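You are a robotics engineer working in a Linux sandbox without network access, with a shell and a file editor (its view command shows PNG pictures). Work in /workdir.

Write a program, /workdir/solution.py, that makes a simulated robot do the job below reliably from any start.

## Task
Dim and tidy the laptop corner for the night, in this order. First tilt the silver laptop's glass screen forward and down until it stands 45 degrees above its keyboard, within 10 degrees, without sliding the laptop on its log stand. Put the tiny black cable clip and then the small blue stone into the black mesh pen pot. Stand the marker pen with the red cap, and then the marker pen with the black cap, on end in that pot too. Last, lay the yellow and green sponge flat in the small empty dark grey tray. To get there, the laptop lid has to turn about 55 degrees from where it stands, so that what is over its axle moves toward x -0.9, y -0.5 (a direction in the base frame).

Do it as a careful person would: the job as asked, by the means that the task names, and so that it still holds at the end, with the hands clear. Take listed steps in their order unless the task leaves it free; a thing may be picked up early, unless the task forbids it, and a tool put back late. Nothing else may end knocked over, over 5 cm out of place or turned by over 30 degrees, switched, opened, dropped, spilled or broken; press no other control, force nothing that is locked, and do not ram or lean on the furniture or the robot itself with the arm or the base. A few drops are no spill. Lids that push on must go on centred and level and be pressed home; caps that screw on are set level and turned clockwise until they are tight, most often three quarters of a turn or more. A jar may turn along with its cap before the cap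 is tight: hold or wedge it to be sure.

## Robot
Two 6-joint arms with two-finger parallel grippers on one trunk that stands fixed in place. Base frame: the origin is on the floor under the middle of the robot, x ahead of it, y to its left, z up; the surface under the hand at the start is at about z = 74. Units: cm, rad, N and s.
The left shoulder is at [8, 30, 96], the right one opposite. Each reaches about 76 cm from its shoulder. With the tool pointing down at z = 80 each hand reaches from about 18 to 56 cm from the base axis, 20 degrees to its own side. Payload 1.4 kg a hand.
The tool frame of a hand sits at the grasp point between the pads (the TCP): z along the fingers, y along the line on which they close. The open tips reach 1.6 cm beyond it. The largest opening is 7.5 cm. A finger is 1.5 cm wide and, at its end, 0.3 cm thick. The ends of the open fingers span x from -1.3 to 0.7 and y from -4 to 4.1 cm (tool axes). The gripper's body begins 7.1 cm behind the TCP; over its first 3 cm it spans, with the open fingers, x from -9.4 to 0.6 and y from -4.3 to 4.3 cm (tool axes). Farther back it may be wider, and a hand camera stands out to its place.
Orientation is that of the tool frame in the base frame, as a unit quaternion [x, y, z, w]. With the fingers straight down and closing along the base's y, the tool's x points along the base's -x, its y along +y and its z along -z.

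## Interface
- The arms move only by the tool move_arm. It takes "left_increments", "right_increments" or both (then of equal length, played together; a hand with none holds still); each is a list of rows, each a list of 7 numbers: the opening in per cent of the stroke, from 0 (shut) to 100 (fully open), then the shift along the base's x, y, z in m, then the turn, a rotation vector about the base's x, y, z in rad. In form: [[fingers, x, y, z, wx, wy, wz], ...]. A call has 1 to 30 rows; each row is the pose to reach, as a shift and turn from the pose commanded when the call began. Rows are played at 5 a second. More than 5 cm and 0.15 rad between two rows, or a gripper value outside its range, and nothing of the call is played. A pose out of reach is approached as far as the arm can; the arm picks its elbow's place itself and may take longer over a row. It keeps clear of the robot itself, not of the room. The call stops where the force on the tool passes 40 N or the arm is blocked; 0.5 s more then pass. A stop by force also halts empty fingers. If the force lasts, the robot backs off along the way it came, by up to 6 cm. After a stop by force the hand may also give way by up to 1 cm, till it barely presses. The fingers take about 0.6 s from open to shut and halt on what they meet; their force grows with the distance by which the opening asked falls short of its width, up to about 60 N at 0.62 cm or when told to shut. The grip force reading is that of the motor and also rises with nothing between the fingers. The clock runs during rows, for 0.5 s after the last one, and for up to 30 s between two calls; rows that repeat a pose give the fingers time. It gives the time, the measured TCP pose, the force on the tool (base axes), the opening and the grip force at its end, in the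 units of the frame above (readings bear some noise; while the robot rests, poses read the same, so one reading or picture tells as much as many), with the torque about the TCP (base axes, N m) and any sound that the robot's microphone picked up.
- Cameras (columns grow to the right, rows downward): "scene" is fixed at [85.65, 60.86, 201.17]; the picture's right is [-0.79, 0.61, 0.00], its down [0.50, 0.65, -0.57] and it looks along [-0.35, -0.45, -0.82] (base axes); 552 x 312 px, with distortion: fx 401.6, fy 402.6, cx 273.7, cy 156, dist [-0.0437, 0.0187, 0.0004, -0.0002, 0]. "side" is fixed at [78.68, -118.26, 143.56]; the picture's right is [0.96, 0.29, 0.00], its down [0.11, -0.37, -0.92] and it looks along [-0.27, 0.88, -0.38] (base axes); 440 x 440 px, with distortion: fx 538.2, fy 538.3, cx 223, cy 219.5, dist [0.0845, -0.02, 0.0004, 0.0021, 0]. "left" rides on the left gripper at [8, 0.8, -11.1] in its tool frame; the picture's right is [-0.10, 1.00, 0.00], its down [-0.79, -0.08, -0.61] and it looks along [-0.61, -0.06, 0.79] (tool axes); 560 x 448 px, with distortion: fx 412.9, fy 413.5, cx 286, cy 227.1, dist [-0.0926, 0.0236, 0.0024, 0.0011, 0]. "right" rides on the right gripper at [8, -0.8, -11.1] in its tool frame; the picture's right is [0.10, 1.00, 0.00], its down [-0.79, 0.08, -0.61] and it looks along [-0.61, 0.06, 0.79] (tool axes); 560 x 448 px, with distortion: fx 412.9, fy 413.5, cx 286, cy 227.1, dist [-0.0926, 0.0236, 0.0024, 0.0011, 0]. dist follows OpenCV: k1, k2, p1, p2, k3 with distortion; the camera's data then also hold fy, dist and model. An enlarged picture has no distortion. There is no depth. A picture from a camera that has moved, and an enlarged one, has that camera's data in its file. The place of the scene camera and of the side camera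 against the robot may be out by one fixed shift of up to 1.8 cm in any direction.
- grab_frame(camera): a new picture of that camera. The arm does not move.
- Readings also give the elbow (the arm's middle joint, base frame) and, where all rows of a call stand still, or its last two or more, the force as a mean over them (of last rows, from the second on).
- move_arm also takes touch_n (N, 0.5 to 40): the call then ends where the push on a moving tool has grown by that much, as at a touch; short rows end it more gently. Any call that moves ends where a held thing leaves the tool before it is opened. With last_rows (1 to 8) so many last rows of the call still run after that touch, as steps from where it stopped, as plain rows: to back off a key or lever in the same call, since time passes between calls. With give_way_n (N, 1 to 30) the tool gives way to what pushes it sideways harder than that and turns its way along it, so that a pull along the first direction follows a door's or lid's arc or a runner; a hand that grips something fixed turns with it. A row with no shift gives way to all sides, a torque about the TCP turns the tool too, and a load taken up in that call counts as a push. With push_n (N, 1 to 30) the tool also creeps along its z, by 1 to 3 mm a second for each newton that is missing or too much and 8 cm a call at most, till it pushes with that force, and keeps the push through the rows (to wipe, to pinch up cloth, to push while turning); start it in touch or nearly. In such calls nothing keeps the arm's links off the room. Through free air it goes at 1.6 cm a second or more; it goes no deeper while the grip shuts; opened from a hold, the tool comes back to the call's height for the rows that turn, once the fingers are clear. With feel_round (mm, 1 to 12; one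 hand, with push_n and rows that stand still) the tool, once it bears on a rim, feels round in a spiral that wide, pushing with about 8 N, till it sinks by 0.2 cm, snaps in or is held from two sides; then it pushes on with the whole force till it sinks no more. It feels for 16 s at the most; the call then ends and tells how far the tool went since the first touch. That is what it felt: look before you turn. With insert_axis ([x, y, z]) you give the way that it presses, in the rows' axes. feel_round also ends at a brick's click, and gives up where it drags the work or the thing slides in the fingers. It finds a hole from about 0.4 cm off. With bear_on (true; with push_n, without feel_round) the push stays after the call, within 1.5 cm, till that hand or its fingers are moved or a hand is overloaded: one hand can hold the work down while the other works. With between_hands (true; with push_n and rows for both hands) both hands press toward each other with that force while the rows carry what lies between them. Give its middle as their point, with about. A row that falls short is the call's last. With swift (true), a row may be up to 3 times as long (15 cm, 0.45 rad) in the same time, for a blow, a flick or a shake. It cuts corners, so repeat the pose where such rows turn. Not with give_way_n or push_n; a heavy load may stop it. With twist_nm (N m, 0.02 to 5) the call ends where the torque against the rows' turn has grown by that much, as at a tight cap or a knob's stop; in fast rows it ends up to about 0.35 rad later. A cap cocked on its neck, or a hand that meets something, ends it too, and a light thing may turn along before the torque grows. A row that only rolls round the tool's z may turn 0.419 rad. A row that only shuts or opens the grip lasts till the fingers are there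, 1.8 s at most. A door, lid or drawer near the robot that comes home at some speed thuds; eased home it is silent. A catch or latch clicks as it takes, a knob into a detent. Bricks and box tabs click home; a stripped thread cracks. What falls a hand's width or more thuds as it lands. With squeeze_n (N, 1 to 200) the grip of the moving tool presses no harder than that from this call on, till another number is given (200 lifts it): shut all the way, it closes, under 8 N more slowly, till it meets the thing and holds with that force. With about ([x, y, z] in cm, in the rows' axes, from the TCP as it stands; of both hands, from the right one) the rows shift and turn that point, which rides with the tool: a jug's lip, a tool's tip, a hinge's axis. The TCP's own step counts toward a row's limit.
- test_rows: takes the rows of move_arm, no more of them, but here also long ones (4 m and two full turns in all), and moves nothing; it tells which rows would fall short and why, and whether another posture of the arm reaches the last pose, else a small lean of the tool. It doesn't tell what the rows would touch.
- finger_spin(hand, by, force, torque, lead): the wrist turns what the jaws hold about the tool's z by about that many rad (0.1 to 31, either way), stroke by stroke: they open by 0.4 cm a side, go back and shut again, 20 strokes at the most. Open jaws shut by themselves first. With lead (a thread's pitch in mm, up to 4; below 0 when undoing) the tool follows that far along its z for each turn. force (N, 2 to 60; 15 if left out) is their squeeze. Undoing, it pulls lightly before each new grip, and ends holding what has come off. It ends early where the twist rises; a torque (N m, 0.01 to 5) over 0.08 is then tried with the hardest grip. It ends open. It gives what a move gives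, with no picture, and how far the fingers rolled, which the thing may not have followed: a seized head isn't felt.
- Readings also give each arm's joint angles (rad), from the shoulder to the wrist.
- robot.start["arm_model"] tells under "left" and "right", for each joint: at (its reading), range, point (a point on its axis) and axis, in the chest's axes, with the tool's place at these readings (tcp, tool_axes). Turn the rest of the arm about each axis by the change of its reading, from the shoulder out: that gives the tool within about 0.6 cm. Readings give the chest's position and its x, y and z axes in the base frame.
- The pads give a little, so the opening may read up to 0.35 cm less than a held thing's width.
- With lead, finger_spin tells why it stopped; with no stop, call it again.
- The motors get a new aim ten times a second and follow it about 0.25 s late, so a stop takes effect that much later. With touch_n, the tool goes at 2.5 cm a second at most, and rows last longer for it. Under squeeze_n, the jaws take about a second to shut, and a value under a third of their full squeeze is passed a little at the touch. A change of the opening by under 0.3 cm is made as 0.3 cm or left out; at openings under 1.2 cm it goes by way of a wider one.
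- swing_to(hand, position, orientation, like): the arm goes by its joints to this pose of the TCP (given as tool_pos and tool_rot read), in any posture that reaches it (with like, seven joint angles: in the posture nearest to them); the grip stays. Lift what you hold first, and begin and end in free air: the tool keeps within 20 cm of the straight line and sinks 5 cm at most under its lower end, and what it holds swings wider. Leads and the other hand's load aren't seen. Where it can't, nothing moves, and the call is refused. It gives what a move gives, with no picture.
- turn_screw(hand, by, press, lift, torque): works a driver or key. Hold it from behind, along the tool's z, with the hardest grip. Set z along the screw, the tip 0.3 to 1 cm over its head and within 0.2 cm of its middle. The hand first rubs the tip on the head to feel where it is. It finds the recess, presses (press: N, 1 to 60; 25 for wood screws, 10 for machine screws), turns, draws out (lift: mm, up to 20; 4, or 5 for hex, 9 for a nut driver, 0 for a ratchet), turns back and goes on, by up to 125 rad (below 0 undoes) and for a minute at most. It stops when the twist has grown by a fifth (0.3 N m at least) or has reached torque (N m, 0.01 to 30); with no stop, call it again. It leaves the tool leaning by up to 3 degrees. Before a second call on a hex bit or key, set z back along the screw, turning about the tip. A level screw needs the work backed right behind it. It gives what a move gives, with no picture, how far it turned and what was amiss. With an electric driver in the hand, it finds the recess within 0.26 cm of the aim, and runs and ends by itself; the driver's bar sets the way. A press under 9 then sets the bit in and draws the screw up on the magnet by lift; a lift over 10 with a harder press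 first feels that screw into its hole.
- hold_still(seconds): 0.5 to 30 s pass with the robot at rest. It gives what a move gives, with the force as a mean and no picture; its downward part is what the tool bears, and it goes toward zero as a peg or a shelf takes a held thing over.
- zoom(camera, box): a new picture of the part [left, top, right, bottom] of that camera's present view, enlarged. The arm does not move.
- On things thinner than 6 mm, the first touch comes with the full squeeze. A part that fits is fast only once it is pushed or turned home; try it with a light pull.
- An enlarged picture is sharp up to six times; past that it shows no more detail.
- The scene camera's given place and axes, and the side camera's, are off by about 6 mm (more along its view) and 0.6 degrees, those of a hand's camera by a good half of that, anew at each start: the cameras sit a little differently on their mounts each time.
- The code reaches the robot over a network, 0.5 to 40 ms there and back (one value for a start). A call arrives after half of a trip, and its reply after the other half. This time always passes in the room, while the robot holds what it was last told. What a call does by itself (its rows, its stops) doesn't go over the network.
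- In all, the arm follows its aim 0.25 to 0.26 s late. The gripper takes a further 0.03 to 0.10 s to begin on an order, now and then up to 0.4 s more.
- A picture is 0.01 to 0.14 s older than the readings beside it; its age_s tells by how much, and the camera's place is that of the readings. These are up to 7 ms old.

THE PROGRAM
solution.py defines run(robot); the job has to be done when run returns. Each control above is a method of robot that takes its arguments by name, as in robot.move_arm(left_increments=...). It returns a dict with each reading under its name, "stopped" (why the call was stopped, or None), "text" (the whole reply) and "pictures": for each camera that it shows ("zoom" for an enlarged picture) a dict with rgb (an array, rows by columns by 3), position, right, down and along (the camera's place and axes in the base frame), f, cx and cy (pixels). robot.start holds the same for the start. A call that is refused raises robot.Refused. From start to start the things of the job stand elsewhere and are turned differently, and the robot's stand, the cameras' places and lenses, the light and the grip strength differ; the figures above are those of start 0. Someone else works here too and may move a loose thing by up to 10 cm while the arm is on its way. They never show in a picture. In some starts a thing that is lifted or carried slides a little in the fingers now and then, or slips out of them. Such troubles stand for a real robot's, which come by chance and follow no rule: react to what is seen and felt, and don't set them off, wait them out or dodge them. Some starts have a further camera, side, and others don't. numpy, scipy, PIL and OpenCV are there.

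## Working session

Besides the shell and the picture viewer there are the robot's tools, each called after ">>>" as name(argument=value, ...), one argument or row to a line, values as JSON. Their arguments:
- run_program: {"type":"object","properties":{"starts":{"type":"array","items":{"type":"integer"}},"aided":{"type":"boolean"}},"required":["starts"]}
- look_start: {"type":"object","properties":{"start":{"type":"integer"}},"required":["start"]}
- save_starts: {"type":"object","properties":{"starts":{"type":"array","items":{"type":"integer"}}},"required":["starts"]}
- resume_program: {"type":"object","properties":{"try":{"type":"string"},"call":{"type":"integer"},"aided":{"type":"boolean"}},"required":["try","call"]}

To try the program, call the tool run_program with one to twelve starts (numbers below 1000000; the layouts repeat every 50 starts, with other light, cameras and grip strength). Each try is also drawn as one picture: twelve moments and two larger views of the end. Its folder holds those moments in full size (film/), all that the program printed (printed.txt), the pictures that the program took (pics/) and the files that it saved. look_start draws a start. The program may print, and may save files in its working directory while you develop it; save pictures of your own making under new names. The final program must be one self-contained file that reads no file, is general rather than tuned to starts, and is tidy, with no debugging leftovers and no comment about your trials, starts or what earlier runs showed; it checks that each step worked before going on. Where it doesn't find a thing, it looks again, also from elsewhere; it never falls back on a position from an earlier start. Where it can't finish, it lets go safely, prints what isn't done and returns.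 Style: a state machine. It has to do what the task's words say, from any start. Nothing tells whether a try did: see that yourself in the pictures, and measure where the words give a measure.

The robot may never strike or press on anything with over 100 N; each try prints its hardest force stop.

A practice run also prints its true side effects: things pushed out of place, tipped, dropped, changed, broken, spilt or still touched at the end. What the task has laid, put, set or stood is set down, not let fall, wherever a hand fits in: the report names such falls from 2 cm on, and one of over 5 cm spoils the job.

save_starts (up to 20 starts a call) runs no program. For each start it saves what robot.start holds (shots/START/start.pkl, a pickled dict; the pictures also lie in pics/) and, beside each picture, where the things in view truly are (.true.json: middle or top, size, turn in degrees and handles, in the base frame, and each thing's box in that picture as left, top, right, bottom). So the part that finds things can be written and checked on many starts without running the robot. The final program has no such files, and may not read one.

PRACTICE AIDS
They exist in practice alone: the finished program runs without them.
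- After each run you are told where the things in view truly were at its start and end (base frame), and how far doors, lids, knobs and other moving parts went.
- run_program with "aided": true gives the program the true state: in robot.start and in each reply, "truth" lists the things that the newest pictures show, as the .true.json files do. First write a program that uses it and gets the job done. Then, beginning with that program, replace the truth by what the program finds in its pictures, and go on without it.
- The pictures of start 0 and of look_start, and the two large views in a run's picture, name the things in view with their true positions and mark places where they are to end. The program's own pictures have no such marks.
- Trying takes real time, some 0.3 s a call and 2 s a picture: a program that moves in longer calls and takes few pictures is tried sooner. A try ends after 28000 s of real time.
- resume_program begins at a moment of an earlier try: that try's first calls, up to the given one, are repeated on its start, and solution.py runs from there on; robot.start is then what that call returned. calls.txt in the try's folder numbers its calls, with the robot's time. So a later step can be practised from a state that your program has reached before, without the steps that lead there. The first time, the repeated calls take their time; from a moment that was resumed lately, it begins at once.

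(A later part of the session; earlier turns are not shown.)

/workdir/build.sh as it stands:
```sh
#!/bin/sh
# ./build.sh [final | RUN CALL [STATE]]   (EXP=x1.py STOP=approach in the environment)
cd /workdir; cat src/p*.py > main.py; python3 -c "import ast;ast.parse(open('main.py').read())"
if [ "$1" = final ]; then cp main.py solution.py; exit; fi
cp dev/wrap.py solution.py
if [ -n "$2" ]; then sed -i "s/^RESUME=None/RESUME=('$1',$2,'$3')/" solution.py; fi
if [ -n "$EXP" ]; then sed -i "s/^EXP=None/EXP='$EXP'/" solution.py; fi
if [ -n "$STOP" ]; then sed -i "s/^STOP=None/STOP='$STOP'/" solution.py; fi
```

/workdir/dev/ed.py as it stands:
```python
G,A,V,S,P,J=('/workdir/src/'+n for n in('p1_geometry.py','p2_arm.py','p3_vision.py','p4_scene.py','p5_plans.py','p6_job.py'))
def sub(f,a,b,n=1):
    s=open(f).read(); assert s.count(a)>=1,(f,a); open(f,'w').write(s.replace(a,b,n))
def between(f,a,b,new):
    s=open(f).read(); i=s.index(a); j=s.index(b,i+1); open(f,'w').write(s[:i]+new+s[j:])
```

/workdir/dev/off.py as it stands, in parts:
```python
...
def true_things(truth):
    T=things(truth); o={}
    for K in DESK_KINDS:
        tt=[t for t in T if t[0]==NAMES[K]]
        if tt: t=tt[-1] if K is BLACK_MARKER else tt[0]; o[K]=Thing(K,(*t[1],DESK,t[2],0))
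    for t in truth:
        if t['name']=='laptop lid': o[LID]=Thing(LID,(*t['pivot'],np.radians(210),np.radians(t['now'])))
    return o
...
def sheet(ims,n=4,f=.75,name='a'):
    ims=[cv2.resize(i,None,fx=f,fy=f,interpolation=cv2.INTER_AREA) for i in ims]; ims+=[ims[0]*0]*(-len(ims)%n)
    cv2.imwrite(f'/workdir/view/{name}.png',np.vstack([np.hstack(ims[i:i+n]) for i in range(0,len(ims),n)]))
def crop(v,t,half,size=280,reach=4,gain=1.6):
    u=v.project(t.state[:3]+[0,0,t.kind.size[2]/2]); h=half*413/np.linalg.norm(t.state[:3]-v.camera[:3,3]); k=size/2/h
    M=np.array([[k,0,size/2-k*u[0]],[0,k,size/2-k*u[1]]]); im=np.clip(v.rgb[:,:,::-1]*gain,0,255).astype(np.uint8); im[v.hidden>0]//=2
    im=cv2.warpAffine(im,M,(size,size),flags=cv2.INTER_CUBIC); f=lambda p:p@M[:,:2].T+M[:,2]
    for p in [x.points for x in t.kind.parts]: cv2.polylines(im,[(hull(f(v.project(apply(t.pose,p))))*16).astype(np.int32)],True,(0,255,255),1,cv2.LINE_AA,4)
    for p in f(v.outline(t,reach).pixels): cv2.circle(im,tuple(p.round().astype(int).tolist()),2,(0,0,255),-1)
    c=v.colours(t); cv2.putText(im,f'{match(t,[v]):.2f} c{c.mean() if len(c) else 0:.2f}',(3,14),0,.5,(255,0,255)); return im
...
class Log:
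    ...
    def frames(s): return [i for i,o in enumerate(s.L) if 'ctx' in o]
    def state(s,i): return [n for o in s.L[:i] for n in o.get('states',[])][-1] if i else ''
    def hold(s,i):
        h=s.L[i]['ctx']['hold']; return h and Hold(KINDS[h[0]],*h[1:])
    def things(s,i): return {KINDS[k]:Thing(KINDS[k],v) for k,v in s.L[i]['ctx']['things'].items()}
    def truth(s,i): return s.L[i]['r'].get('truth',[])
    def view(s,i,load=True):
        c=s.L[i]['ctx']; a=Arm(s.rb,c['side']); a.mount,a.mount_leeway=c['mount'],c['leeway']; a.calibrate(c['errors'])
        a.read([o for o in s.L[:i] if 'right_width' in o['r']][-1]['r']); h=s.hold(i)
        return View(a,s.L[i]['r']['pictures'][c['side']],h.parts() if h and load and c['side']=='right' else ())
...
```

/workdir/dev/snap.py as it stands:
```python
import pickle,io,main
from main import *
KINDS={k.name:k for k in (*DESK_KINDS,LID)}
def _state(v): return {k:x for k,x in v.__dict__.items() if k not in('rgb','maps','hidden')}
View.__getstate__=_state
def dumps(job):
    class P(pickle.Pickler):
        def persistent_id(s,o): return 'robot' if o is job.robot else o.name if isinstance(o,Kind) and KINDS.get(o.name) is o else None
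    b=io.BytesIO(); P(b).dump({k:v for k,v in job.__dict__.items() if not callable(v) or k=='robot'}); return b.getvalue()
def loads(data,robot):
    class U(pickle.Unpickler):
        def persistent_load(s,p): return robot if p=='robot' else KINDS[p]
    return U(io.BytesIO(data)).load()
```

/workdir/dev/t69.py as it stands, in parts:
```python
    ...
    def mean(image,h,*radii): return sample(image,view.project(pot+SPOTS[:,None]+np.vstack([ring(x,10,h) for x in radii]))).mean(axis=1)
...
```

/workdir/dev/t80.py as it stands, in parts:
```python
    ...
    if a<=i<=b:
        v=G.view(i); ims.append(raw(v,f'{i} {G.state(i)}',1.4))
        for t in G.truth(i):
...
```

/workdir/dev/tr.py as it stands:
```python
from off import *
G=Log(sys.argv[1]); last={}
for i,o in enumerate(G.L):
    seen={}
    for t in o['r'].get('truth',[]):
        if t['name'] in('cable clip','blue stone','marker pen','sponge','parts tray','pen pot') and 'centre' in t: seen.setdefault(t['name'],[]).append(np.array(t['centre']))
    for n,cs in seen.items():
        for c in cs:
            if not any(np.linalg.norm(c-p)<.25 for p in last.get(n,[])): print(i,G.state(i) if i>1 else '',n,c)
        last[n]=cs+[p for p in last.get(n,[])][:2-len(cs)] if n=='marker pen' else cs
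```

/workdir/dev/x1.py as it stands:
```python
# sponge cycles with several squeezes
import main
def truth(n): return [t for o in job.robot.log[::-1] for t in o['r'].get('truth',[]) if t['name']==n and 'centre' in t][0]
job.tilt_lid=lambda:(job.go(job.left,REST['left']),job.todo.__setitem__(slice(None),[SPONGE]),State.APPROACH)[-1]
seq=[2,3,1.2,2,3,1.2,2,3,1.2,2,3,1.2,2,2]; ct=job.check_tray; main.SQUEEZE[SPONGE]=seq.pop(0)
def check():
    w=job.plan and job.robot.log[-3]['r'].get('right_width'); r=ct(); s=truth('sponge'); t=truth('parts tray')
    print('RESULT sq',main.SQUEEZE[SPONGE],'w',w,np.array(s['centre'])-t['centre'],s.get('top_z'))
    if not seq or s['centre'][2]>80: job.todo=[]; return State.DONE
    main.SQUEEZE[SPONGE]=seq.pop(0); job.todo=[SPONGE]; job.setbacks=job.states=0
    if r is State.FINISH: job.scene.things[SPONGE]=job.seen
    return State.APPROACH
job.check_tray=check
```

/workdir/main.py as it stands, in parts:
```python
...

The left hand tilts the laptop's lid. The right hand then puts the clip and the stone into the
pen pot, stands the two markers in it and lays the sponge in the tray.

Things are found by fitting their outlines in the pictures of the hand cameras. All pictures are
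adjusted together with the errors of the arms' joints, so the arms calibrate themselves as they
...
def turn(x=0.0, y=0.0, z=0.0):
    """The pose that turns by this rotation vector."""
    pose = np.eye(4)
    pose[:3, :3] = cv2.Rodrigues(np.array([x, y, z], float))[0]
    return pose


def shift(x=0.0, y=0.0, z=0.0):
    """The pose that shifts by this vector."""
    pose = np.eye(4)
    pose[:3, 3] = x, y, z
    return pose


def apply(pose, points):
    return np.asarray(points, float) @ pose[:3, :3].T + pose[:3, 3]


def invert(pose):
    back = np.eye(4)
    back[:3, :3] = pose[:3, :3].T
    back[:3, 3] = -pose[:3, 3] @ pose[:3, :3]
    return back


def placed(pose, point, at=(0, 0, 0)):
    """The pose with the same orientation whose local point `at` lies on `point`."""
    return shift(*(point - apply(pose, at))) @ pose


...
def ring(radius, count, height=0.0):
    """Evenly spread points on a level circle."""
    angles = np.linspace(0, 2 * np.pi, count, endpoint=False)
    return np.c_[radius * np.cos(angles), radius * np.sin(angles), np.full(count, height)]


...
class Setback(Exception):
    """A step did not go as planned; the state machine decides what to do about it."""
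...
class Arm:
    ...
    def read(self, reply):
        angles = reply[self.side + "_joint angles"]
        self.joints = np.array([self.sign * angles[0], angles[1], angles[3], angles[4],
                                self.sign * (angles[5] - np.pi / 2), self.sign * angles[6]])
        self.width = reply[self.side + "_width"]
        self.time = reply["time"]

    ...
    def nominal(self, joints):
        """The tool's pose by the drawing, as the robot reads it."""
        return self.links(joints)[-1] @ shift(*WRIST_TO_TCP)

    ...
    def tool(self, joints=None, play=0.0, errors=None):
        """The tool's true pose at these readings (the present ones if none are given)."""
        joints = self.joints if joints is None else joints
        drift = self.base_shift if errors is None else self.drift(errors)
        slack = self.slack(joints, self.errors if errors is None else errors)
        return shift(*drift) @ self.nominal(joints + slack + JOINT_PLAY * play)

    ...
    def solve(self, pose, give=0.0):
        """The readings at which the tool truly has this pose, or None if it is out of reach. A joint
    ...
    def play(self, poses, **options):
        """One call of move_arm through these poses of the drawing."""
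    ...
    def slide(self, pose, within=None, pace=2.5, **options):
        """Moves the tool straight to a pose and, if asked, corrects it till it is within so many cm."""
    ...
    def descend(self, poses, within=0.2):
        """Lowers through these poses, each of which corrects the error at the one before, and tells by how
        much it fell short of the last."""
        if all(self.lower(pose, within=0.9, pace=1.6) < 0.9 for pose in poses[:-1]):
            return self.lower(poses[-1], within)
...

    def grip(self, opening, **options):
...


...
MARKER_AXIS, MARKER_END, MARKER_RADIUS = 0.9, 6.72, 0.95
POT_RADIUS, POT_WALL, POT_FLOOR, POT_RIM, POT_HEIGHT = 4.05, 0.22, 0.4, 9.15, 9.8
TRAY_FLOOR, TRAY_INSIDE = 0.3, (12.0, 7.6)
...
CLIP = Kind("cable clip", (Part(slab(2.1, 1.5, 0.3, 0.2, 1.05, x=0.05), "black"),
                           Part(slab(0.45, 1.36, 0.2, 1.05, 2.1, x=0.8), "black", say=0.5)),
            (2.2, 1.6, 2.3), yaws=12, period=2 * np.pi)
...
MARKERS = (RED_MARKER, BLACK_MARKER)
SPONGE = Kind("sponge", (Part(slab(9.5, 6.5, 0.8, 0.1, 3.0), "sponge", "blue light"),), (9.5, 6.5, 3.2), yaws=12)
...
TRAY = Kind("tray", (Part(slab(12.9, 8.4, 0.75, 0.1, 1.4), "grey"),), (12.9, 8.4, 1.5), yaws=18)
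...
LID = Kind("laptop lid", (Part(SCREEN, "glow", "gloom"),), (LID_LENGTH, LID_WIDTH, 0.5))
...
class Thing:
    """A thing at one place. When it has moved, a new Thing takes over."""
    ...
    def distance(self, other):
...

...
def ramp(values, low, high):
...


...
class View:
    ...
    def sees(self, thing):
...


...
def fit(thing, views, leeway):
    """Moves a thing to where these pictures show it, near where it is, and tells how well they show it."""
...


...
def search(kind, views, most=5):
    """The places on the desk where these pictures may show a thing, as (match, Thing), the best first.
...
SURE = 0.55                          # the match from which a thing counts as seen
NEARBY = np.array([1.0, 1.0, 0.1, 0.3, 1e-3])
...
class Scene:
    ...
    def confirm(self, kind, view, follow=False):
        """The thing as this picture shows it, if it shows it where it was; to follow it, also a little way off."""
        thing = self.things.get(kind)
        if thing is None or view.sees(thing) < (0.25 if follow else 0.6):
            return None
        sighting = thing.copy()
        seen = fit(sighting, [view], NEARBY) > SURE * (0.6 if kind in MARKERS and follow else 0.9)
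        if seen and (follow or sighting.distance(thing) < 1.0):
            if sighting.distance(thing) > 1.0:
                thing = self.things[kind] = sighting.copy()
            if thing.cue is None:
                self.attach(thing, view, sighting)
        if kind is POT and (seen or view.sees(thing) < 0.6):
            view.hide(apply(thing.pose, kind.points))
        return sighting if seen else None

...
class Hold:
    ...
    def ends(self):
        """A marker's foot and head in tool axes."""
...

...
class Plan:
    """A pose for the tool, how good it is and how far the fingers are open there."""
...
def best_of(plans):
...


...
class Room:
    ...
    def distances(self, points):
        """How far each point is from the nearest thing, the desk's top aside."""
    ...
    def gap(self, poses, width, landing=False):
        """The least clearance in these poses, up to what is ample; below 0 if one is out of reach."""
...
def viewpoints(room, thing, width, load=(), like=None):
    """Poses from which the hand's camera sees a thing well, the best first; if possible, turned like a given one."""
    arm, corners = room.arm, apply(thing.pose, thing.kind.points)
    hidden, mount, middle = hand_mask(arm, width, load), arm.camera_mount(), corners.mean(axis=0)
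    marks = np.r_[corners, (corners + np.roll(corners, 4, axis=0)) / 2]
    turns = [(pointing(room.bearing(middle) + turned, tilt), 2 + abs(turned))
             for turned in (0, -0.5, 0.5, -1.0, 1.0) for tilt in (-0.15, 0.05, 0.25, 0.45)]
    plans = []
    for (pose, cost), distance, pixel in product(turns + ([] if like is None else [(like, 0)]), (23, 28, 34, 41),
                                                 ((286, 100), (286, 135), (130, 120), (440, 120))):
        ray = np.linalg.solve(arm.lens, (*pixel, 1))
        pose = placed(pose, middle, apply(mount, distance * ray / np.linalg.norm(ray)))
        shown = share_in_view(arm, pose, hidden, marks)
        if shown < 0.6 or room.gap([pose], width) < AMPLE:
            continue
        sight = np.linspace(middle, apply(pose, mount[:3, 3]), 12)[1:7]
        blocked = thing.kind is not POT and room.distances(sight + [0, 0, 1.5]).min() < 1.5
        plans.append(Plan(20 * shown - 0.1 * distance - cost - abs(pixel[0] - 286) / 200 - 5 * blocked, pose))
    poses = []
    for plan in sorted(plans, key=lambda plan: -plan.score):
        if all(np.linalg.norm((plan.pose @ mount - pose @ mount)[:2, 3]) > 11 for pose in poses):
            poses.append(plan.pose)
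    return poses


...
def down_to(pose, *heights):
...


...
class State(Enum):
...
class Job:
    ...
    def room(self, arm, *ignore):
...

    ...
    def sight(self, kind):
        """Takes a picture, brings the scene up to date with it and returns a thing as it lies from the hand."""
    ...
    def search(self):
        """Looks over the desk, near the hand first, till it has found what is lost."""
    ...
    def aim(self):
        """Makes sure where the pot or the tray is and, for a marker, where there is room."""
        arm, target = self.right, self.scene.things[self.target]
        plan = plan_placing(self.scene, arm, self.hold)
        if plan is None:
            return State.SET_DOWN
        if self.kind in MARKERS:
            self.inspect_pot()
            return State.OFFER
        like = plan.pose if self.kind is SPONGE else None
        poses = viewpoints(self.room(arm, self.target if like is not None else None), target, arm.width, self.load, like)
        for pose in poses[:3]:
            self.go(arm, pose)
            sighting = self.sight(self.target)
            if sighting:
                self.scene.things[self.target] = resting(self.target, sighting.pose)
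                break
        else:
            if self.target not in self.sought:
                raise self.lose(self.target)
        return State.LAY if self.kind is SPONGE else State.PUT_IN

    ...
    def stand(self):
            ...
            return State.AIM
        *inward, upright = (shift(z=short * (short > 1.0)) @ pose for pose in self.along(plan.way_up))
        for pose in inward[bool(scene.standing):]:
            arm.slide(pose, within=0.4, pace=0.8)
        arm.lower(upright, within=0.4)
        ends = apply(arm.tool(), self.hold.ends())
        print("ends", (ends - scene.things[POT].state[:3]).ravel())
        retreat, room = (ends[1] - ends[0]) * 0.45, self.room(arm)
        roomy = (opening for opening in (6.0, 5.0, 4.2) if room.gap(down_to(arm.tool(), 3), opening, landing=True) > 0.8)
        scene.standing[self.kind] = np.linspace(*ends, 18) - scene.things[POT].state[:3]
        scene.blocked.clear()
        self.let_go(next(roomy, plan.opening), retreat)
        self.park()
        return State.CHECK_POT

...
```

```bash
cd /workdir && cat > dev/x8.py <<'E'
# forced drops of the first thing on the list, to practise the recovery
rng=np.random.default_rng(int(job.right.home[0]*1e6)%1000); count=[0]; aim=job.aim
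def aim2():
    a=job.right
    if count[0]>=6: job.hold=None; job.todo=[]; return State.DONE
    count[0]+=1; job.setbacks=job.states=0; job.sought=set()
    t=a.tool(); p=placed(turn(*rng.uniform(-.5,.5,2),0)@t,t[:3,3]+[0,0,rng.uniform(-1,2)])
    if a.solve(p) is not None and job.room(a).gap([p],a.width)>.5: a.slide(p)
    a.grip(a.width+1.5); print('DROP',count[0])
    raise Setback('dropped for practice')
job.aim=aim2
E
grep -m1 -o '\[[0-9]* t[0-9]*\] approach' runs/045_start82/trace.txt runs/045_start80/trace.txt; EXP=x8.py ./build.sh 045_start82 $(grep -m1 -o '\[[0-9]* t[0-9]*\] approach' runs/045_start82/trace.txt | head -1 | tr -d '[' | cut -d' ' -f1); grep -E '^(RESUME|EXP)' solution.py
```

```text
runs/045_start82/trace.txt:[34 t116] approach
runs/045_start80/trace.txt:[34 t116] approach
RESUME=('045_start82',34,'')
EXP='x8.py'
```

>>> resume_program(
  try="045_start82",
  call=34,
  aided=true,
)

```text
start 82: the program ran to its end; ended at 377 s after 86 calls; force stops 0; side effects: cable clip on the floor; picture: runs/046_start82/film.png
truly, at the start (base frame, cm): laptop lid middle [59.0, 27.9, 95.8], turned to 100.1 degrees (shut 0.0, open 125.0); cable clip middle [28.9, -30.8, 75.1], turned -18.0 degrees; pen pot middle [56.8, -10.4, 78.9], turned -83.0 degrees; blue stone middle [41.6, -2.8, 75.2], turned -178.0 degrees; marker pen middle [44.7, -36.8, 74.9], turned -12.0 degrees; pen pot top [56.8, -10.4, 74.4], turned -83.0 degrees; marker pen middle [43.3, -11.2, 74.9], turned 43.0 degrees; sponge middle [29.8, -10.7, 75.6]; parts tray top [49.4, -26.0, 74.3], turned -98.0 degrees; laptop function key middle [40.8, 30.1, 84.2], slid to -0.0 (shut 0.0, open 0.2); laptop control key middle [39.7, 32.0, 84.2], slid to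 -0.0 (shut 0.0, open 0.2); laptop alt key middle [41.9, 28.2, 84.2], slid to -0.0 (shut 0.0, open 0.2); laptop shift key middle [42.1, 32.1, 84.2], slid to -0.0 (shut 0.0, open 0.2); laptop z key middle [43.8, 29.3, 84.2], slid to -0.0 (shut 0.0, open 0.2); laptop a key middle [44.6, 32.3, 84.2], slid to -0.0 (shut 0.0, open 0.2); laptop caps key middle [43.5, 34.2, 84.2], slid to -0.0 (shut 0.0, open 0.2)
truly, at the end (base frame, cm): laptop lid middle [50.6, 23.1, 93.0], turned to 46.9 degrees (shut 0.0, open 125.0); cable clip middle [3.5, -34.0, 0.8], turned 106.0 degrees; pen pot middle [56.8, -10.4, 78.9], turned -83.0 degrees; blue stone middle [41.6, -2.8, 75.2], turned -178.0 degrees; marker pen middle [44.7, -36.8, 74.9], turned -12.0 degrees; pen pot top [56.8, -10.4, 74.4], turned -83.0 degrees; marker pen middle [43.3, -11.2, 74.9], turned 43.0 degrees; sponge middle [29.8, -10.7, 75.6]; parts tray top [49.4, -26.0, 74.3], turned -98.0 degrees; laptop control key middle [39.7, 32.0, 84.2], slid to -0.0 (shut 0.0, open 0.2); laptop caps key middle [43.5, 34.2, 84.2], slid to -0.0 (shut 0.0, open 0.2); laptop shift key middle [42.1, 32.1, 84.2], slid to -0.0 (shut 0.0, open 0.2); laptop function key middle [40.8, 30.1, 84.2], slid to -0.0 (shut 0.0, open 0.2); laptop tab key middle [45.3, 35.2, 84.2], slid to -0.0 (shut 0.0, open 0.2); laptop a key middle [44.6, 32.3, 84.2], slid to -0.0 (shut 0.0, open 0.2); laptop alt key middle [41.9, 28.2, 84.2], slid to -0.0 (shut 0.0, open 0.2)
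truly, parts that move: laptop lid turns from 0 (shut) to 125 (open) degrees: 100.1 at the start, 46.9 to 100.1 on the way, 46.9 at the end; laptop function key slides from 0 (shut) to 2 (open) mm: -0 at the start, -0 to -0 on the way, -0 at the end; laptop control key slides from 0 (shut) to 2 (open) mm: -0 at the start, -0 to -0 on the way, -0 at the end; laptop alt key slides from 0 (shut) to 2 (open) mm: -0 at the start, -0 to -0 on the way, -0 at the end; laptop shift key slides from 0 (shut) to 2 (open) mm: -0 at the start, -0 to -0 on the way, -0 at the end; laptop z key slides from 0 (shut) to 2 (open) mm: -0 at the start, -0 to -0 on the way, -0 at the end; laptop a key slides from 0 (shut) to 2 (open) mm: -0 at the start, -0 to -0 on the way, -0 at the end; laptop caps key slides from 0 (shut) to 2 (open) mm: -0 at the start, -0 to -0 on the way, -0 at the end
{'OPENBLAS_NUM_THREADS': '1', 'OMP_NUM_THREADS': '1'} 2
Setback in AIM: dropped for practice
Setback in AIM: dropped for practice
Setback in SEARCH: not to be found: cable clip
Setback in SEARCH: not to be found: cable clip
[118 t366] finish Not done: put the cable clip into the pot.
Not done: put the blue stone into the pot.
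Not done: stand the marker with the red cap in the pot.
Not done: stand the marker with the black cap in the pot.
Not done: lay the sponge in the tray.
cpu 107 calls 87 MB 372
```

```bash
cd /workdir; d=$(ls runs | tail -1); echo $d; cat runs/$d/trace.txt | cut -c1-300; cd dev; python3 tr.py $d | grep clip
```

```text
046_start82
[34 t116] survey [34 t116] approach [38 t127] grasp DROP 1
Setback in AIM: dropped for practice
[45 t143] recover [46 t146] search [50 t152] approach [54 t164] grasp DROP 2
Setback in AIM: dropped for practice
[61 t181] recover [62 t184] search Setback in SEARCH: not to be found: cable clip
[90 t271] recover [90 t271] search Setback in SEARCH: not to be found: cable clip
[118 t366] finish Not done: put the cable clip into the pot.
Not done: put the blue stone into the pot.
Not done: stand the marker with the red cap in the pot.
Not done: stand the marker with the black cap in the pot.
Not done: lay the sponge in the tray.
0  cable clip [ 28.9 -30.8  75.1]
9 grasp cable clip [ 29.2 -30.8  81.5]
10 grasp cable clip [ 29.2 -30.8  80.7]
11 grasp cable clip [ 28.3 -32.2  75.1]
24 grasp cable clip [ 28.  -32.1  75.2]
25 grasp cable clip [ 28.3 -32.2  81.5]
26 grasp cable clip [ 28.4 -32.5  83.2]
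27 grasp cable clip [  3.5 -34.    0.8]
```

```bash
cd /workdir && sed -i 's/rng.uniform(-1,2)/rng.uniform(-2,0.5)/' dev/x8.py && EXP=x8.py ./build.sh 045_start80 34
```

```text
(no output)
```

>>> resume_program(
  try="045_start80",
  call=34,
  aided=true,
)

```text
start 80: the program ran to its end; ended at 545 s after 142 calls; force stops 0; side effects: cable clip on the floor; picture: runs/047_start80/film.png
truly, at the start (base frame, cm): laptop lid middle [64.0, 22.9, 95.8], turned to 100.1 degrees (shut 0.0, open 125.0); cable clip middle [39.9, -25.8, 75.1], turned 143.0 degrees; pen pot middle [59.4, -13.8, 78.9], turned 12.0 degrees; blue stone middle [44.5, -8.1, 75.2], turned -97.0 degrees; marker pen middle [43.0, -35.2, 74.9], turned 7.0 degrees; pen pot top [59.4, -13.8, 74.4], turned 12.0 degrees; marker pen middle [51.0, -15.0, 74.9], turned -90.0 degrees; sponge middle [35.5, -14.6, 75.6]; parts tray top [60.3, -34.4, 74.3], turned 78.0 degrees; laptop control key middle [44.7, 27.0, 84.2], slid to -0.0 (shut 0.0, open 0.2); laptop function key middle [45.8, 25.1, 84.2], slid to -0.0 (shut 0.0, open 0.2); laptop shift key middle [47.1, 27.1, 84.2], slid to -0.0 (shut 0.0, open 0.2); laptop caps key middle [48.5, 29.2, 84.2], slid to -0.0 (shut 0.0, open 0.2); laptop alt key middle [46.9, 23.2, 84.2], slid to -0.0 (shut 0.0, open 0.2); laptop a key middle [49.6, 27.3, 84.2], slid to -0.0 (shut 0.0, open 0.2); laptop tab key middle [50.3, 30.2, 84.2], slid to -0.0 (shut 0.0, open 0.2)
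truly, at the end (base frame, cm): laptop lid middle [55.5, 18.0, 92.8], turned to 45.9 degrees (shut 0.0, open 125.0); cable clip middle [4.0, -24.4, 0.8], turned 11.0 degrees; pen pot middle [59.4, -13.8, 78.9], turned 12.0 degrees; blue stone middle [44.5, -8.1, 75.2], turned -97.0 degrees; marker pen middle [43.1, -35.1, 74.9], turned 5.0 degrees; pen pot top [59.4, -13.8, 74.4], turned 12.0 degrees; marker pen middle [51.0, -15.0, 74.9], turned -90.0 degrees; sponge middle [35.5, -14.6, 75.6]; parts tray top [60.3, -34.4, 74.3], turned 78.0 degrees; laptop control key middle [44.7, 27.0, 84.2], slid to -0.0 (shut 0.0, open 0.2); laptop caps key middle [48.5, 29.2, 84.2], slid to -0.0 (shut 0.0, open 0.2); laptop shift key middle [47.1, 27.1, 84.2], slid to -0.0 (shut 0.0, open 0.2); laptop function key middle [45.8, 25.1, 84.2], slid to -0.0 (shut 0.0, open 0.2); laptop tab key middle [50.3, 30.2, 84.2], slid to -0.0 (shut 0.0, open 0.2); laptop escape key middle [52.2, 31.3, 84.2], slid to -0.0 (shut 0.0, open 0.2); laptop a key middle [49.5, 27.3, 84.2], slid to -0.0 (shut 0.0, open 0.2)
truly, parts that move: laptop lid turns from 0 (shut) to 125 (open) degrees: 100.1 at the start, 45.9 to 100.1 on the way, 45.9 at the end; laptop control key slides from 0 (shut) to 2 (open) mm: -0 at the start, -0 to -0 on the way, -0 at the end; laptop function key slides from 0 (shut) to 2 (open) mm: -0 at the start, -0 to -0 on the way, -0 at the end; laptop shift key slides from 0 (shut) to 2 (open) mm: -0 at the start, -0 to -0 on the way, -0 at the end; laptop caps key slides from 0 (shut) to 2 (open) mm: -0 at the start, -0 to -0 on the way, -0 at the end; laptop alt key slides from 0 (shut) to 2 (open) mm: -0 at the start, -0 to -0 on the way, -0 at the end; laptop a key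 slides from 0 (shut) to 2 (open) mm: -0 at the start, -0 to -0 on the way, -0 at the end; laptop tab key slides from 0 (shut) to 2 (open) mm: -0 at the start, -0 to -0 on the way, -0 at the end
{'OPENBLAS_NUM_THREADS': '1', 'OMP_NUM_THREADS': '1'} 2
Setback in AIM: dropped for practice
Setback in AIM: dropped for practice
Setback in AIM: dropped for practice
Setback in APPROACH: the cable clip is not where it was
Setback in APPROACH: the cable clip is not where it was
Setback in APPROACH: the cable clip is not where it was
Setback in AIM: dropped for practice
Setback in SEARCH: not to be found: cable clip
Setback in SEARCH: not to be found: cable clip
[174 t534] finish Not done: put the cable clip into the pot.
Not done: put the blue stone into the pot.
Not done: stand the marker with the red cap in the pot.
Not done: stand the marker with the black cap in the pot.
Not done: lay the sponge in the tray.
cpu 157 calls 143 MB 447
```

```bash
cd /workdir; d=$(ls runs | tail -1); echo $d; cat runs/$d/trace.txt | cut -c1-300; cd dev; python3 tr.py $d | grep clip
```

```text
047_start80
[34 t116] survey [34 t116] approach [38 t127] grasp DROP 1
Setback in AIM: dropped for practice
[45 t144] recover [46 t147] search [50 t158] approach [54 t170] grasp DROP 2
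Setback in AIM: dropped for practice
[61 t187] recover [62 t190] search [66 t199] approach [70 t211] grasp DROP 3
Setback in AIM: dropped for practice
[77 t227] recover [78 t230] search [82 t239] approach Setback in APPROACH: the cable clip is not where it was
[86 t253] recover [86 t253] search [90 t261] approach Setback in APPROACH: the cable clip is not where it was
[94 t274] recover [94 t274] search [98 t283] approach Setback in APPROACH: the cable clip is not where it was
[102 t296] recover [102 t296] search [106 t304] approach [110 t317] grasp DROP 4
Setback in AIM: dropped for practice
[117 t333] recover [118 t337] search Setback in SEARCH: not to be found: cable clip
[146 t432] recover [146 t432] search Setback in SEARCH: not to be found: cable clip
[174 t534] finish Not done: put the cable clip into the pot.
Not done: put the blue stone into the pot.
Not done: stand the marker with the red cap in the pot.
Not done: stand the marker with the black cap in the pot.
Not done: lay the sponge in the tray.
0  cable clip [ 39.9 -25.8  75.1]
9 grasp cable clip [ 40.1 -25.8  81.2]
10 grasp cable clip [ 39.9 -25.7  79.2]
11 grasp cable clip [ 40.8 -25.2  75.1]
25 grasp cable clip [ 40.5 -25.3  81. ]
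26 grasp cable clip [ 40.6 -25.7  81.5]
27 grasp cable clip [ 34.9 -35.1  75.1]
41 grasp cable clip [ 34.6 -35.1  81. ]
42 grasp cable clip [ 34.7 -35.   80.5]
43 grasp cable clip [ 34.  -32.1  74.8]
80 grasp cable clip [ 33.6 -32.4  74.8]
81 grasp cable clip [ 33.7 -32.2  81. ]
82 grasp cable clip [ 33.7 -31.8  79.4]
83 grasp cable clip [  4.2 -24.1   0.9]
84 recover cable clip [  4.  -24.4   0.8]
```

```bash
cd /workdir/dev; for d in 032_start6 034_start26 034_start29 035_start34; do grep -B1 'left the tool' ../runs/$d/trace.txt | grep -o 'Done: .*\|\[[0-9]* t[0-9]*\] grasp Setback' | tr '\n' ' '; echo; done; grep -l 'lies beside' ../runs/*/trace.txt; cat > t95.py <<'E'
from off import *
G=Log('047_start80'); ims=[]
for i in [i for i in G.frames() if 44<i<76]:
    v=G.view(i); T=true_things(G.truth(i)) if G.truth(i) else {}
    t=Thing(CLIP,(34,-32.1,74,0,0))
    if v.sees(t)<.9: continue
    f=search(CLIP,[v],3); f=[x for x in f if x[1].distance(t)<2.5]
    im=crop(v,f[0][1] if f else t,3,size=230,gain=1.8); cv2.putText(im,f'{i} {G.state(i)}',(3,222),0,.5,(0,255,255)); ims.append(im)
print([t for t in G.truth(50) if t['name']=='cable clip'])
sheet(ims[:15],5,1)
E
python3 t95.py
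```

```text
[54 t148] grasp Setback 
Done: put the cable clip into the pot. [63 t177] grasp Setback Done: stand the marker with the red cap in the pot. [142 t392] grasp Setback 
Done: put the blue stone into the pot. [86 t235] grasp Setback 
Done: put the cable clip into the pot. [63 t178] grasp Setback 
../runs/036_start4/trace.txt
[{'name': 'cable clip', 'centre': [34.0, -32.1, 74.8], 'size': [2.2, 1.6, 2.3], 'yaw': -43.0, 'tilt': 90, 'foot_top_z': [74.0, 75.6]}]
```

View /workdir/view/a.png

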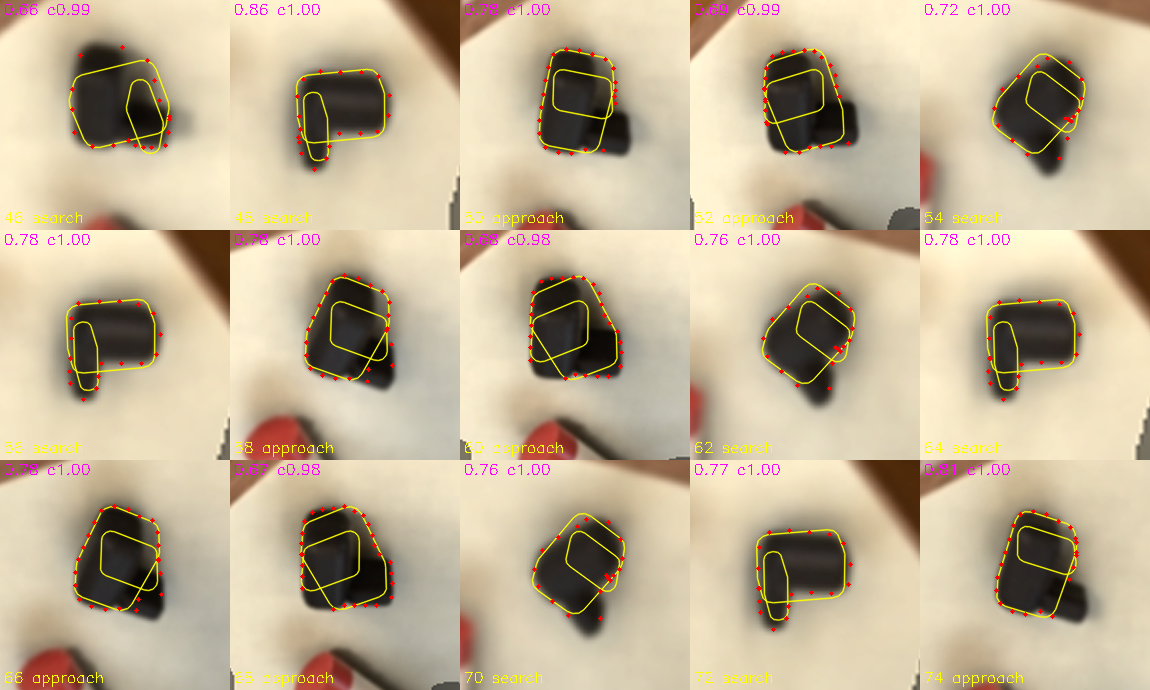

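```bash
cd /workdir && cat > /tmp/e.py <<'E'
from ed import *
import re
sub(S,'''        seen = fit(sighting, [view], NEARBY) > SURE * (0.6 if kind in MARKERS and follow else 0.9)''','''        seen = fit(sighting, [view], NEARBY) > SURE * (0.6 if follow and kind in (*MARKERS, CLIP) else 0.9)''')
for f in (V,S,P,J):
    t=open(f).read()
    t,n=re.subn(r'^( *print\("(?:held|align|pot|short|ends|standing|lying|laid|sponge)",.*)$',r'\1  # dev',t,flags=re.M); print(f,n)
    open(f,'w').write(t)
E
PYTHONPATH=dev python3 /tmp/e.py && sed -i 's|cp main.py solution.py; exit|grep -v "# dev$" main.py > solution.py; python3 -c "import ast;ast.parse(open('"'"'solution.py'"'"').read())"; exit|' build.sh && ./build.sh final && grep -n 'print(' solution.py; awk 'length>120' solution.py | wc -l;  awk 'length>120{print length": "$0}' solution.py | cut -c1-150; python3 -m pyflakes solution.py; ./build.sh
```

```text
/workdir/src/p3_vision.py 1
/workdir/src/p4_scene.py 3
/workdir/src/p5_plans.py 1
/workdir/src/p6_job.py 4
806:def footprint(kind, yaw):
827:    scores = np.array([fft.irfft2(seen * footprint(kind, yaw)) for yaw in yaws])
1715:                print(f"Setback in {state.name}: {trouble}")
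1726:            print(f"Not done: {STEPS[kind]}.")
1743:        print(f"Done: {STEPS[self.todo.pop(0)]}.")
1892:        print(f"The screen stands at {angle / DEG:.0f} degrees.")
2074:        print("The sponge has not stayed in the tray.")
15
127:             self.play([self.nominal(aim) for aim in (*aims[:-1], 0.3 * aims[-2] + 0.7 * aims[-1], *[aims[-1]] * 3)], **options)
129:     coarse = np.array([[(*foot, POT_FLOOR + lift), (*rest, POT_HEIGHT)] for foot, rest, lift in product(spots, spots, (0, 2.2))])
126:         others = [thing for other, thing in self.things.items() if other not in (kind, LID, TRAY if kind is SPONGE else None)]
122:         markers = [(*point + self.pot.state[:3], MARKER_RADIUS) for points in scene.standing.values() for point in points]
122:         column = np.linalg.norm(hand[:, :2] - self.arm.base[:2], axis=1) - hand[:, 3] - 5 - 2 * ramp(hand[:, 2], 108, 102)
129:     points = np.r_[pot.state[:3] + ring(5, 8, POT_HEIGHT), pot.state[:3] + ring(4, 4), np.linspace(*apply(tool, hold.ends()), 6)]
129:         blocked = np.mean((room.distances(np.linspace(points[:-1], eye, 16)[4:].reshape(-1, 3)) < 1).reshape(12, -1).any(axis=0))
125:         plans.append(Plan(10 * (shown - blocked) + 5 * sideways + 2 * gap - 0.07 * distance - 4 * abs(sight[2] + 0.6), pose))
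121:             ways, (-0.42, -0.28, -0.14, 0, 0.14, 0.28, 0.42, 0.6), (0,) if kind is SPONGE else (0, -0.2, 0.2), openings):
124:         options += [(score - 0.5 * abs(turned), inward, upward, bearing + turned) for turned in (0, -0.35, 0.35, -0.7, 0.7)]
122:         rest = shift(along, edge - 0.6 * near * lean, TRAY_FLOOR) @ turn(x=-near * lean) @ shift(y=-edge) @ turn(z=turned)
126:     direct = best_of(islice((replace(option, score=option.score + placing.score) for option, placing in pairs if placing), 5))
121:         poses = viewpoints(self.room(arm, self.target if like is not None else None), target, arm.width, self.load, like)
126:         if arm.descend(down_to(pose, above[2] - 1.3, above[2] - 2.6), within=0.5) >= 1.0 or arm.width < self.hold.width - 0.6:
121:         roomy = (opening for opening in (6.0, 5.0, 4.2) if room.gap(down_to(arm.tool(), 3), opening, landing=True) > 0.8)
python3.13: No module named pyflakes
```

```bash
cd /workdir && cat > /tmp/e.py <<'E'
from ed import *
sub(A,'''            self.play([self.nominal(aim) for aim in (*aims[:-1], 0.3 * aims[-2] + 0.7 * aims[-1], *[aims[-1]] * 3)], **options)
''','''            eased = (*aims[:-1], 0.3 * aims[-2] + 0.7 * aims[-1], *[aims[-1]] * 3)
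            self.play([self.nominal(aim) for aim in eased], **options)
''')
sub(V,'''    coarse = np.array([[(*foot, POT_FLOOR + lift), (*rest, POT_HEIGHT)] for foot, rest, lift in product(spots, spots, (0, 2.2))])
''','''    coarse = np.array([[(*foot, POT_FLOOR + lift), (*rest, POT_HEIGHT)]
                       for foot, rest, lift in product(spots, spots, (0, 2.2))])
''')
sub(S,'''        others = [thing for other, thing in self.things.items() if other not in (kind, LID, TRAY if kind is SPONGE else None)]
''','''        harmless = (kind, LID, TRAY if kind is SPONGE else None)
        others = [thing for other, thing in self.things.items() if other not in harmless]
''')
sub(P,'''        markers = [(*point + self.pot.state[:3], MARKER_RADIUS) for points in scene.standing.values() for point in points]
''','''        markers = [(*point + self.pot.state[:3], MARKER_RADIUS) for point in chain(*scene.standing.values())]
''')
sub(P,'''        column = np.linalg.norm(hand[:, :2] - self.arm.base[:2], axis=1) - hand[:, 3] - 5 - 2 * ramp(hand[:, 2], 108, 102)
''','''        shoulder = 5 + 2 * ramp(hand[:, 2], 108, 102)
        column = np.linalg.norm(hand[:, :2] - self.arm.base[:2], axis=1) - hand[:, 3] - shoulder
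''')
sub(P,'''    points = np.r_[pot.state[:3] + ring(5, 8, POT_HEIGHT), pot.state[:3] + ring(4, 4), np.linspace(*apply(tool, hold.ends()), 6)]
''','''    marker = np.linspace(*apply(tool, hold.ends()), 6)
    points = np.r_[pot.state[:3] + ring(5, 8, POT_HEIGHT), pot.state[:3] + ring(4, 4), marker]
''')
sub(P,'''        blocked = np.mean((room.distances(np.linspace(points[:-1], eye, 16)[4:].reshape(-1, 3)) < 1).reshape(12, -1).any(axis=0))
''','''        lines = np.linspace(points[:-1], eye, 16)[4:]
        blocked = np.mean((room.distances(lines.reshape(-1, 3)) < 1).reshape(len(lines), -1).any(axis=0))
''')
sub(P,'''        plans.append(Plan(10 * (shown - blocked) + 5 * sideways + 2 * gap - 0.07 * distance - 4 * abs(sight[2] + 0.6), pose))
''','''        score = 10 * (shown - blocked) + 5 * sideways + 2 * gap - 0.07 * distance - 4 * abs(sight[2] + 0.6)
        plans.append(Plan(score, pose))
''')
sub(P,'''    plans = []
    for (spot, heading, foot, cost), tilt, lean, opening in product(
            ways, (-0.42, -0.28, -0.14, 0, 0.14, 0.28, 0.42, 0.6), (0,) if kind is SPONGE else (0, -0.2, 0.2), openings):
''','''    tilts, leans = (-0.42, -0.28, -0.14, 0, 0.14, 0.28, 0.42, 0.6), (0,) if kind is SPONGE else (0, -0.2, 0.2)
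    plans = []
    for (spot, heading, foot, cost), tilt, lean, opening in product(ways, tilts, leans, openings):
''')
sub(P,'''        options += [(score - 0.5 * abs(turned), inward, upward, bearing + turned) for turned in (0, -0.35, 0.35, -0.7, 0.7)]
''','''        options += [(score - 0.5 * abs(turned), inward, upward, bearing + turned)
                    for turned in (0, -0.35, 0.35, -0.7, 0.7)]
''')
sub(P,'''        rest = shift(along, edge - 0.6 * near * lean, TRAY_FLOOR) @ turn(x=-near * lean) @ shift(y=-edge) @ turn(z=turned)
        pose = tray.pose @ rest @ invert(hold.pose)
''','''        rest = shift(along, edge - 0.6 * near * lean, TRAY_FLOOR) @ turn(x=-near * lean) @ shift(y=-edge)
        pose = tray.pose @ rest @ turn(z=turned) @ invert(hold.pose)
''')
sub(P,'''    direct = best_of(islice((replace(option, score=option.score + placing.score) for option, placing in pairs if placing), 5))
''','''    placeable = (replace(option, score=option.score + placing.score) for option, placing in pairs if placing)
    direct = best_of(islice(placeable, 5))
''')
sub(J,'''        like = plan.pose if self.kind is SPONGE else None
        poses = viewpoints(self.room(arm, self.target if like is not None else None), target, arm.width, self.load, like)
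        for pose in poses[:3]:
''','''        room, like = (self.room(arm, TRAY), plan.pose) if self.kind is SPONGE else (self.room(arm), None)
        for pose in viewpoints(room, target, arm.width, self.load, like)[:3]:
''')
sub(J,'''        if arm.descend(down_to(pose, above[2] - 1.3, above[2] - 2.6), within=0.5) >= 1.0 or arm.width < self.hold.width - 0.6:
''','''        short = arm.descend(down_to(pose, above[2] - 1.3, above[2] - 2.6), within=0.5)
        if short >= 1.0 or arm.width < self.hold.width - 0.6:
''')
sub(J,'''        roomy = (opening for opening in (6.0, 5.0, 4.2) if room.gap(down_to(arm.tool(), 3), opening, landing=True) > 0.8)
''','''        roomy = (width for width in (6.0, 5.0, 4.2) if room.gap(down_to(arm.tool(), 3), width, landing=True) > 0.8)
''')
sub(G,'''The left hand tilts the laptop's lid. The right hand then puts the clip and the stone into the
pen pot, stands the two markers in it and lays the sponge in the tray.
''','''The left hand tilts the laptop's lid. The right hand then puts the clip and the stone into the
pen pot, stands the two markers in it, while the left hand's camera watches from the side, and
lays the sponge in the tray.
''')
E
PYTHONPATH=dev python3 /tmp/e.py && ./build.sh final && awk 'length>120' solution.py | wc -l; cat > dev/unused.py <<'E'
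import ast,re,collections
src=open('/workdir/solution.py').read(); t=ast.parse(src)
words=collections.Counter(re.findall(r'[A-Za-z_]\w*',src))
for n in ast.walk(t):
    if isinstance(n,(ast.FunctionDef,ast.ClassDef)) and words[n.name]<2: print('def',n.name)
    if isinstance(n,ast.alias) and words[n.name]<2: print('import',n.name)
    if isinstance(n,ast.FunctionDef):
        st={x.id for x in ast.walk(n) if isinstance(x,ast.Name) and isinstance(x.ctx,ast.Store)}|{a.arg for a in n.args.args}; ld={x.id for x in ast.walk(n) if isinstance(x,ast.Name) and isinstance(x.ctx,ast.Load)}
        if st-ld-{'_','self'}: print(n.name,st-ld-{'_','self'})
for n in t.body:
    if isinstance(n,ast.Assign):
        for x in ast.walk(n.targets[0]):
            if isinstance(x,ast.Name) and words[x.id]<2: print('const',x.id)
for a in set(re.findall(r'self\.(\w+)',src)):
    if len(re.findall(r'\.'+a+r'\b',src))<2 and words[a]<3: print('attr',a)
E
python3 dev/unused.py; ./build.sh; rm -rf dev/src_v5; cp -r src dev/src_v5
```

```text
0
import numpy
def tilt_lid
def check_lid
def approach
def grasp
def put_in
def offer
def release
def check_pot
def check_tray
def recover
def finish
attr watch
attr lies_free
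attr set_down
attr find_desk_colour
```

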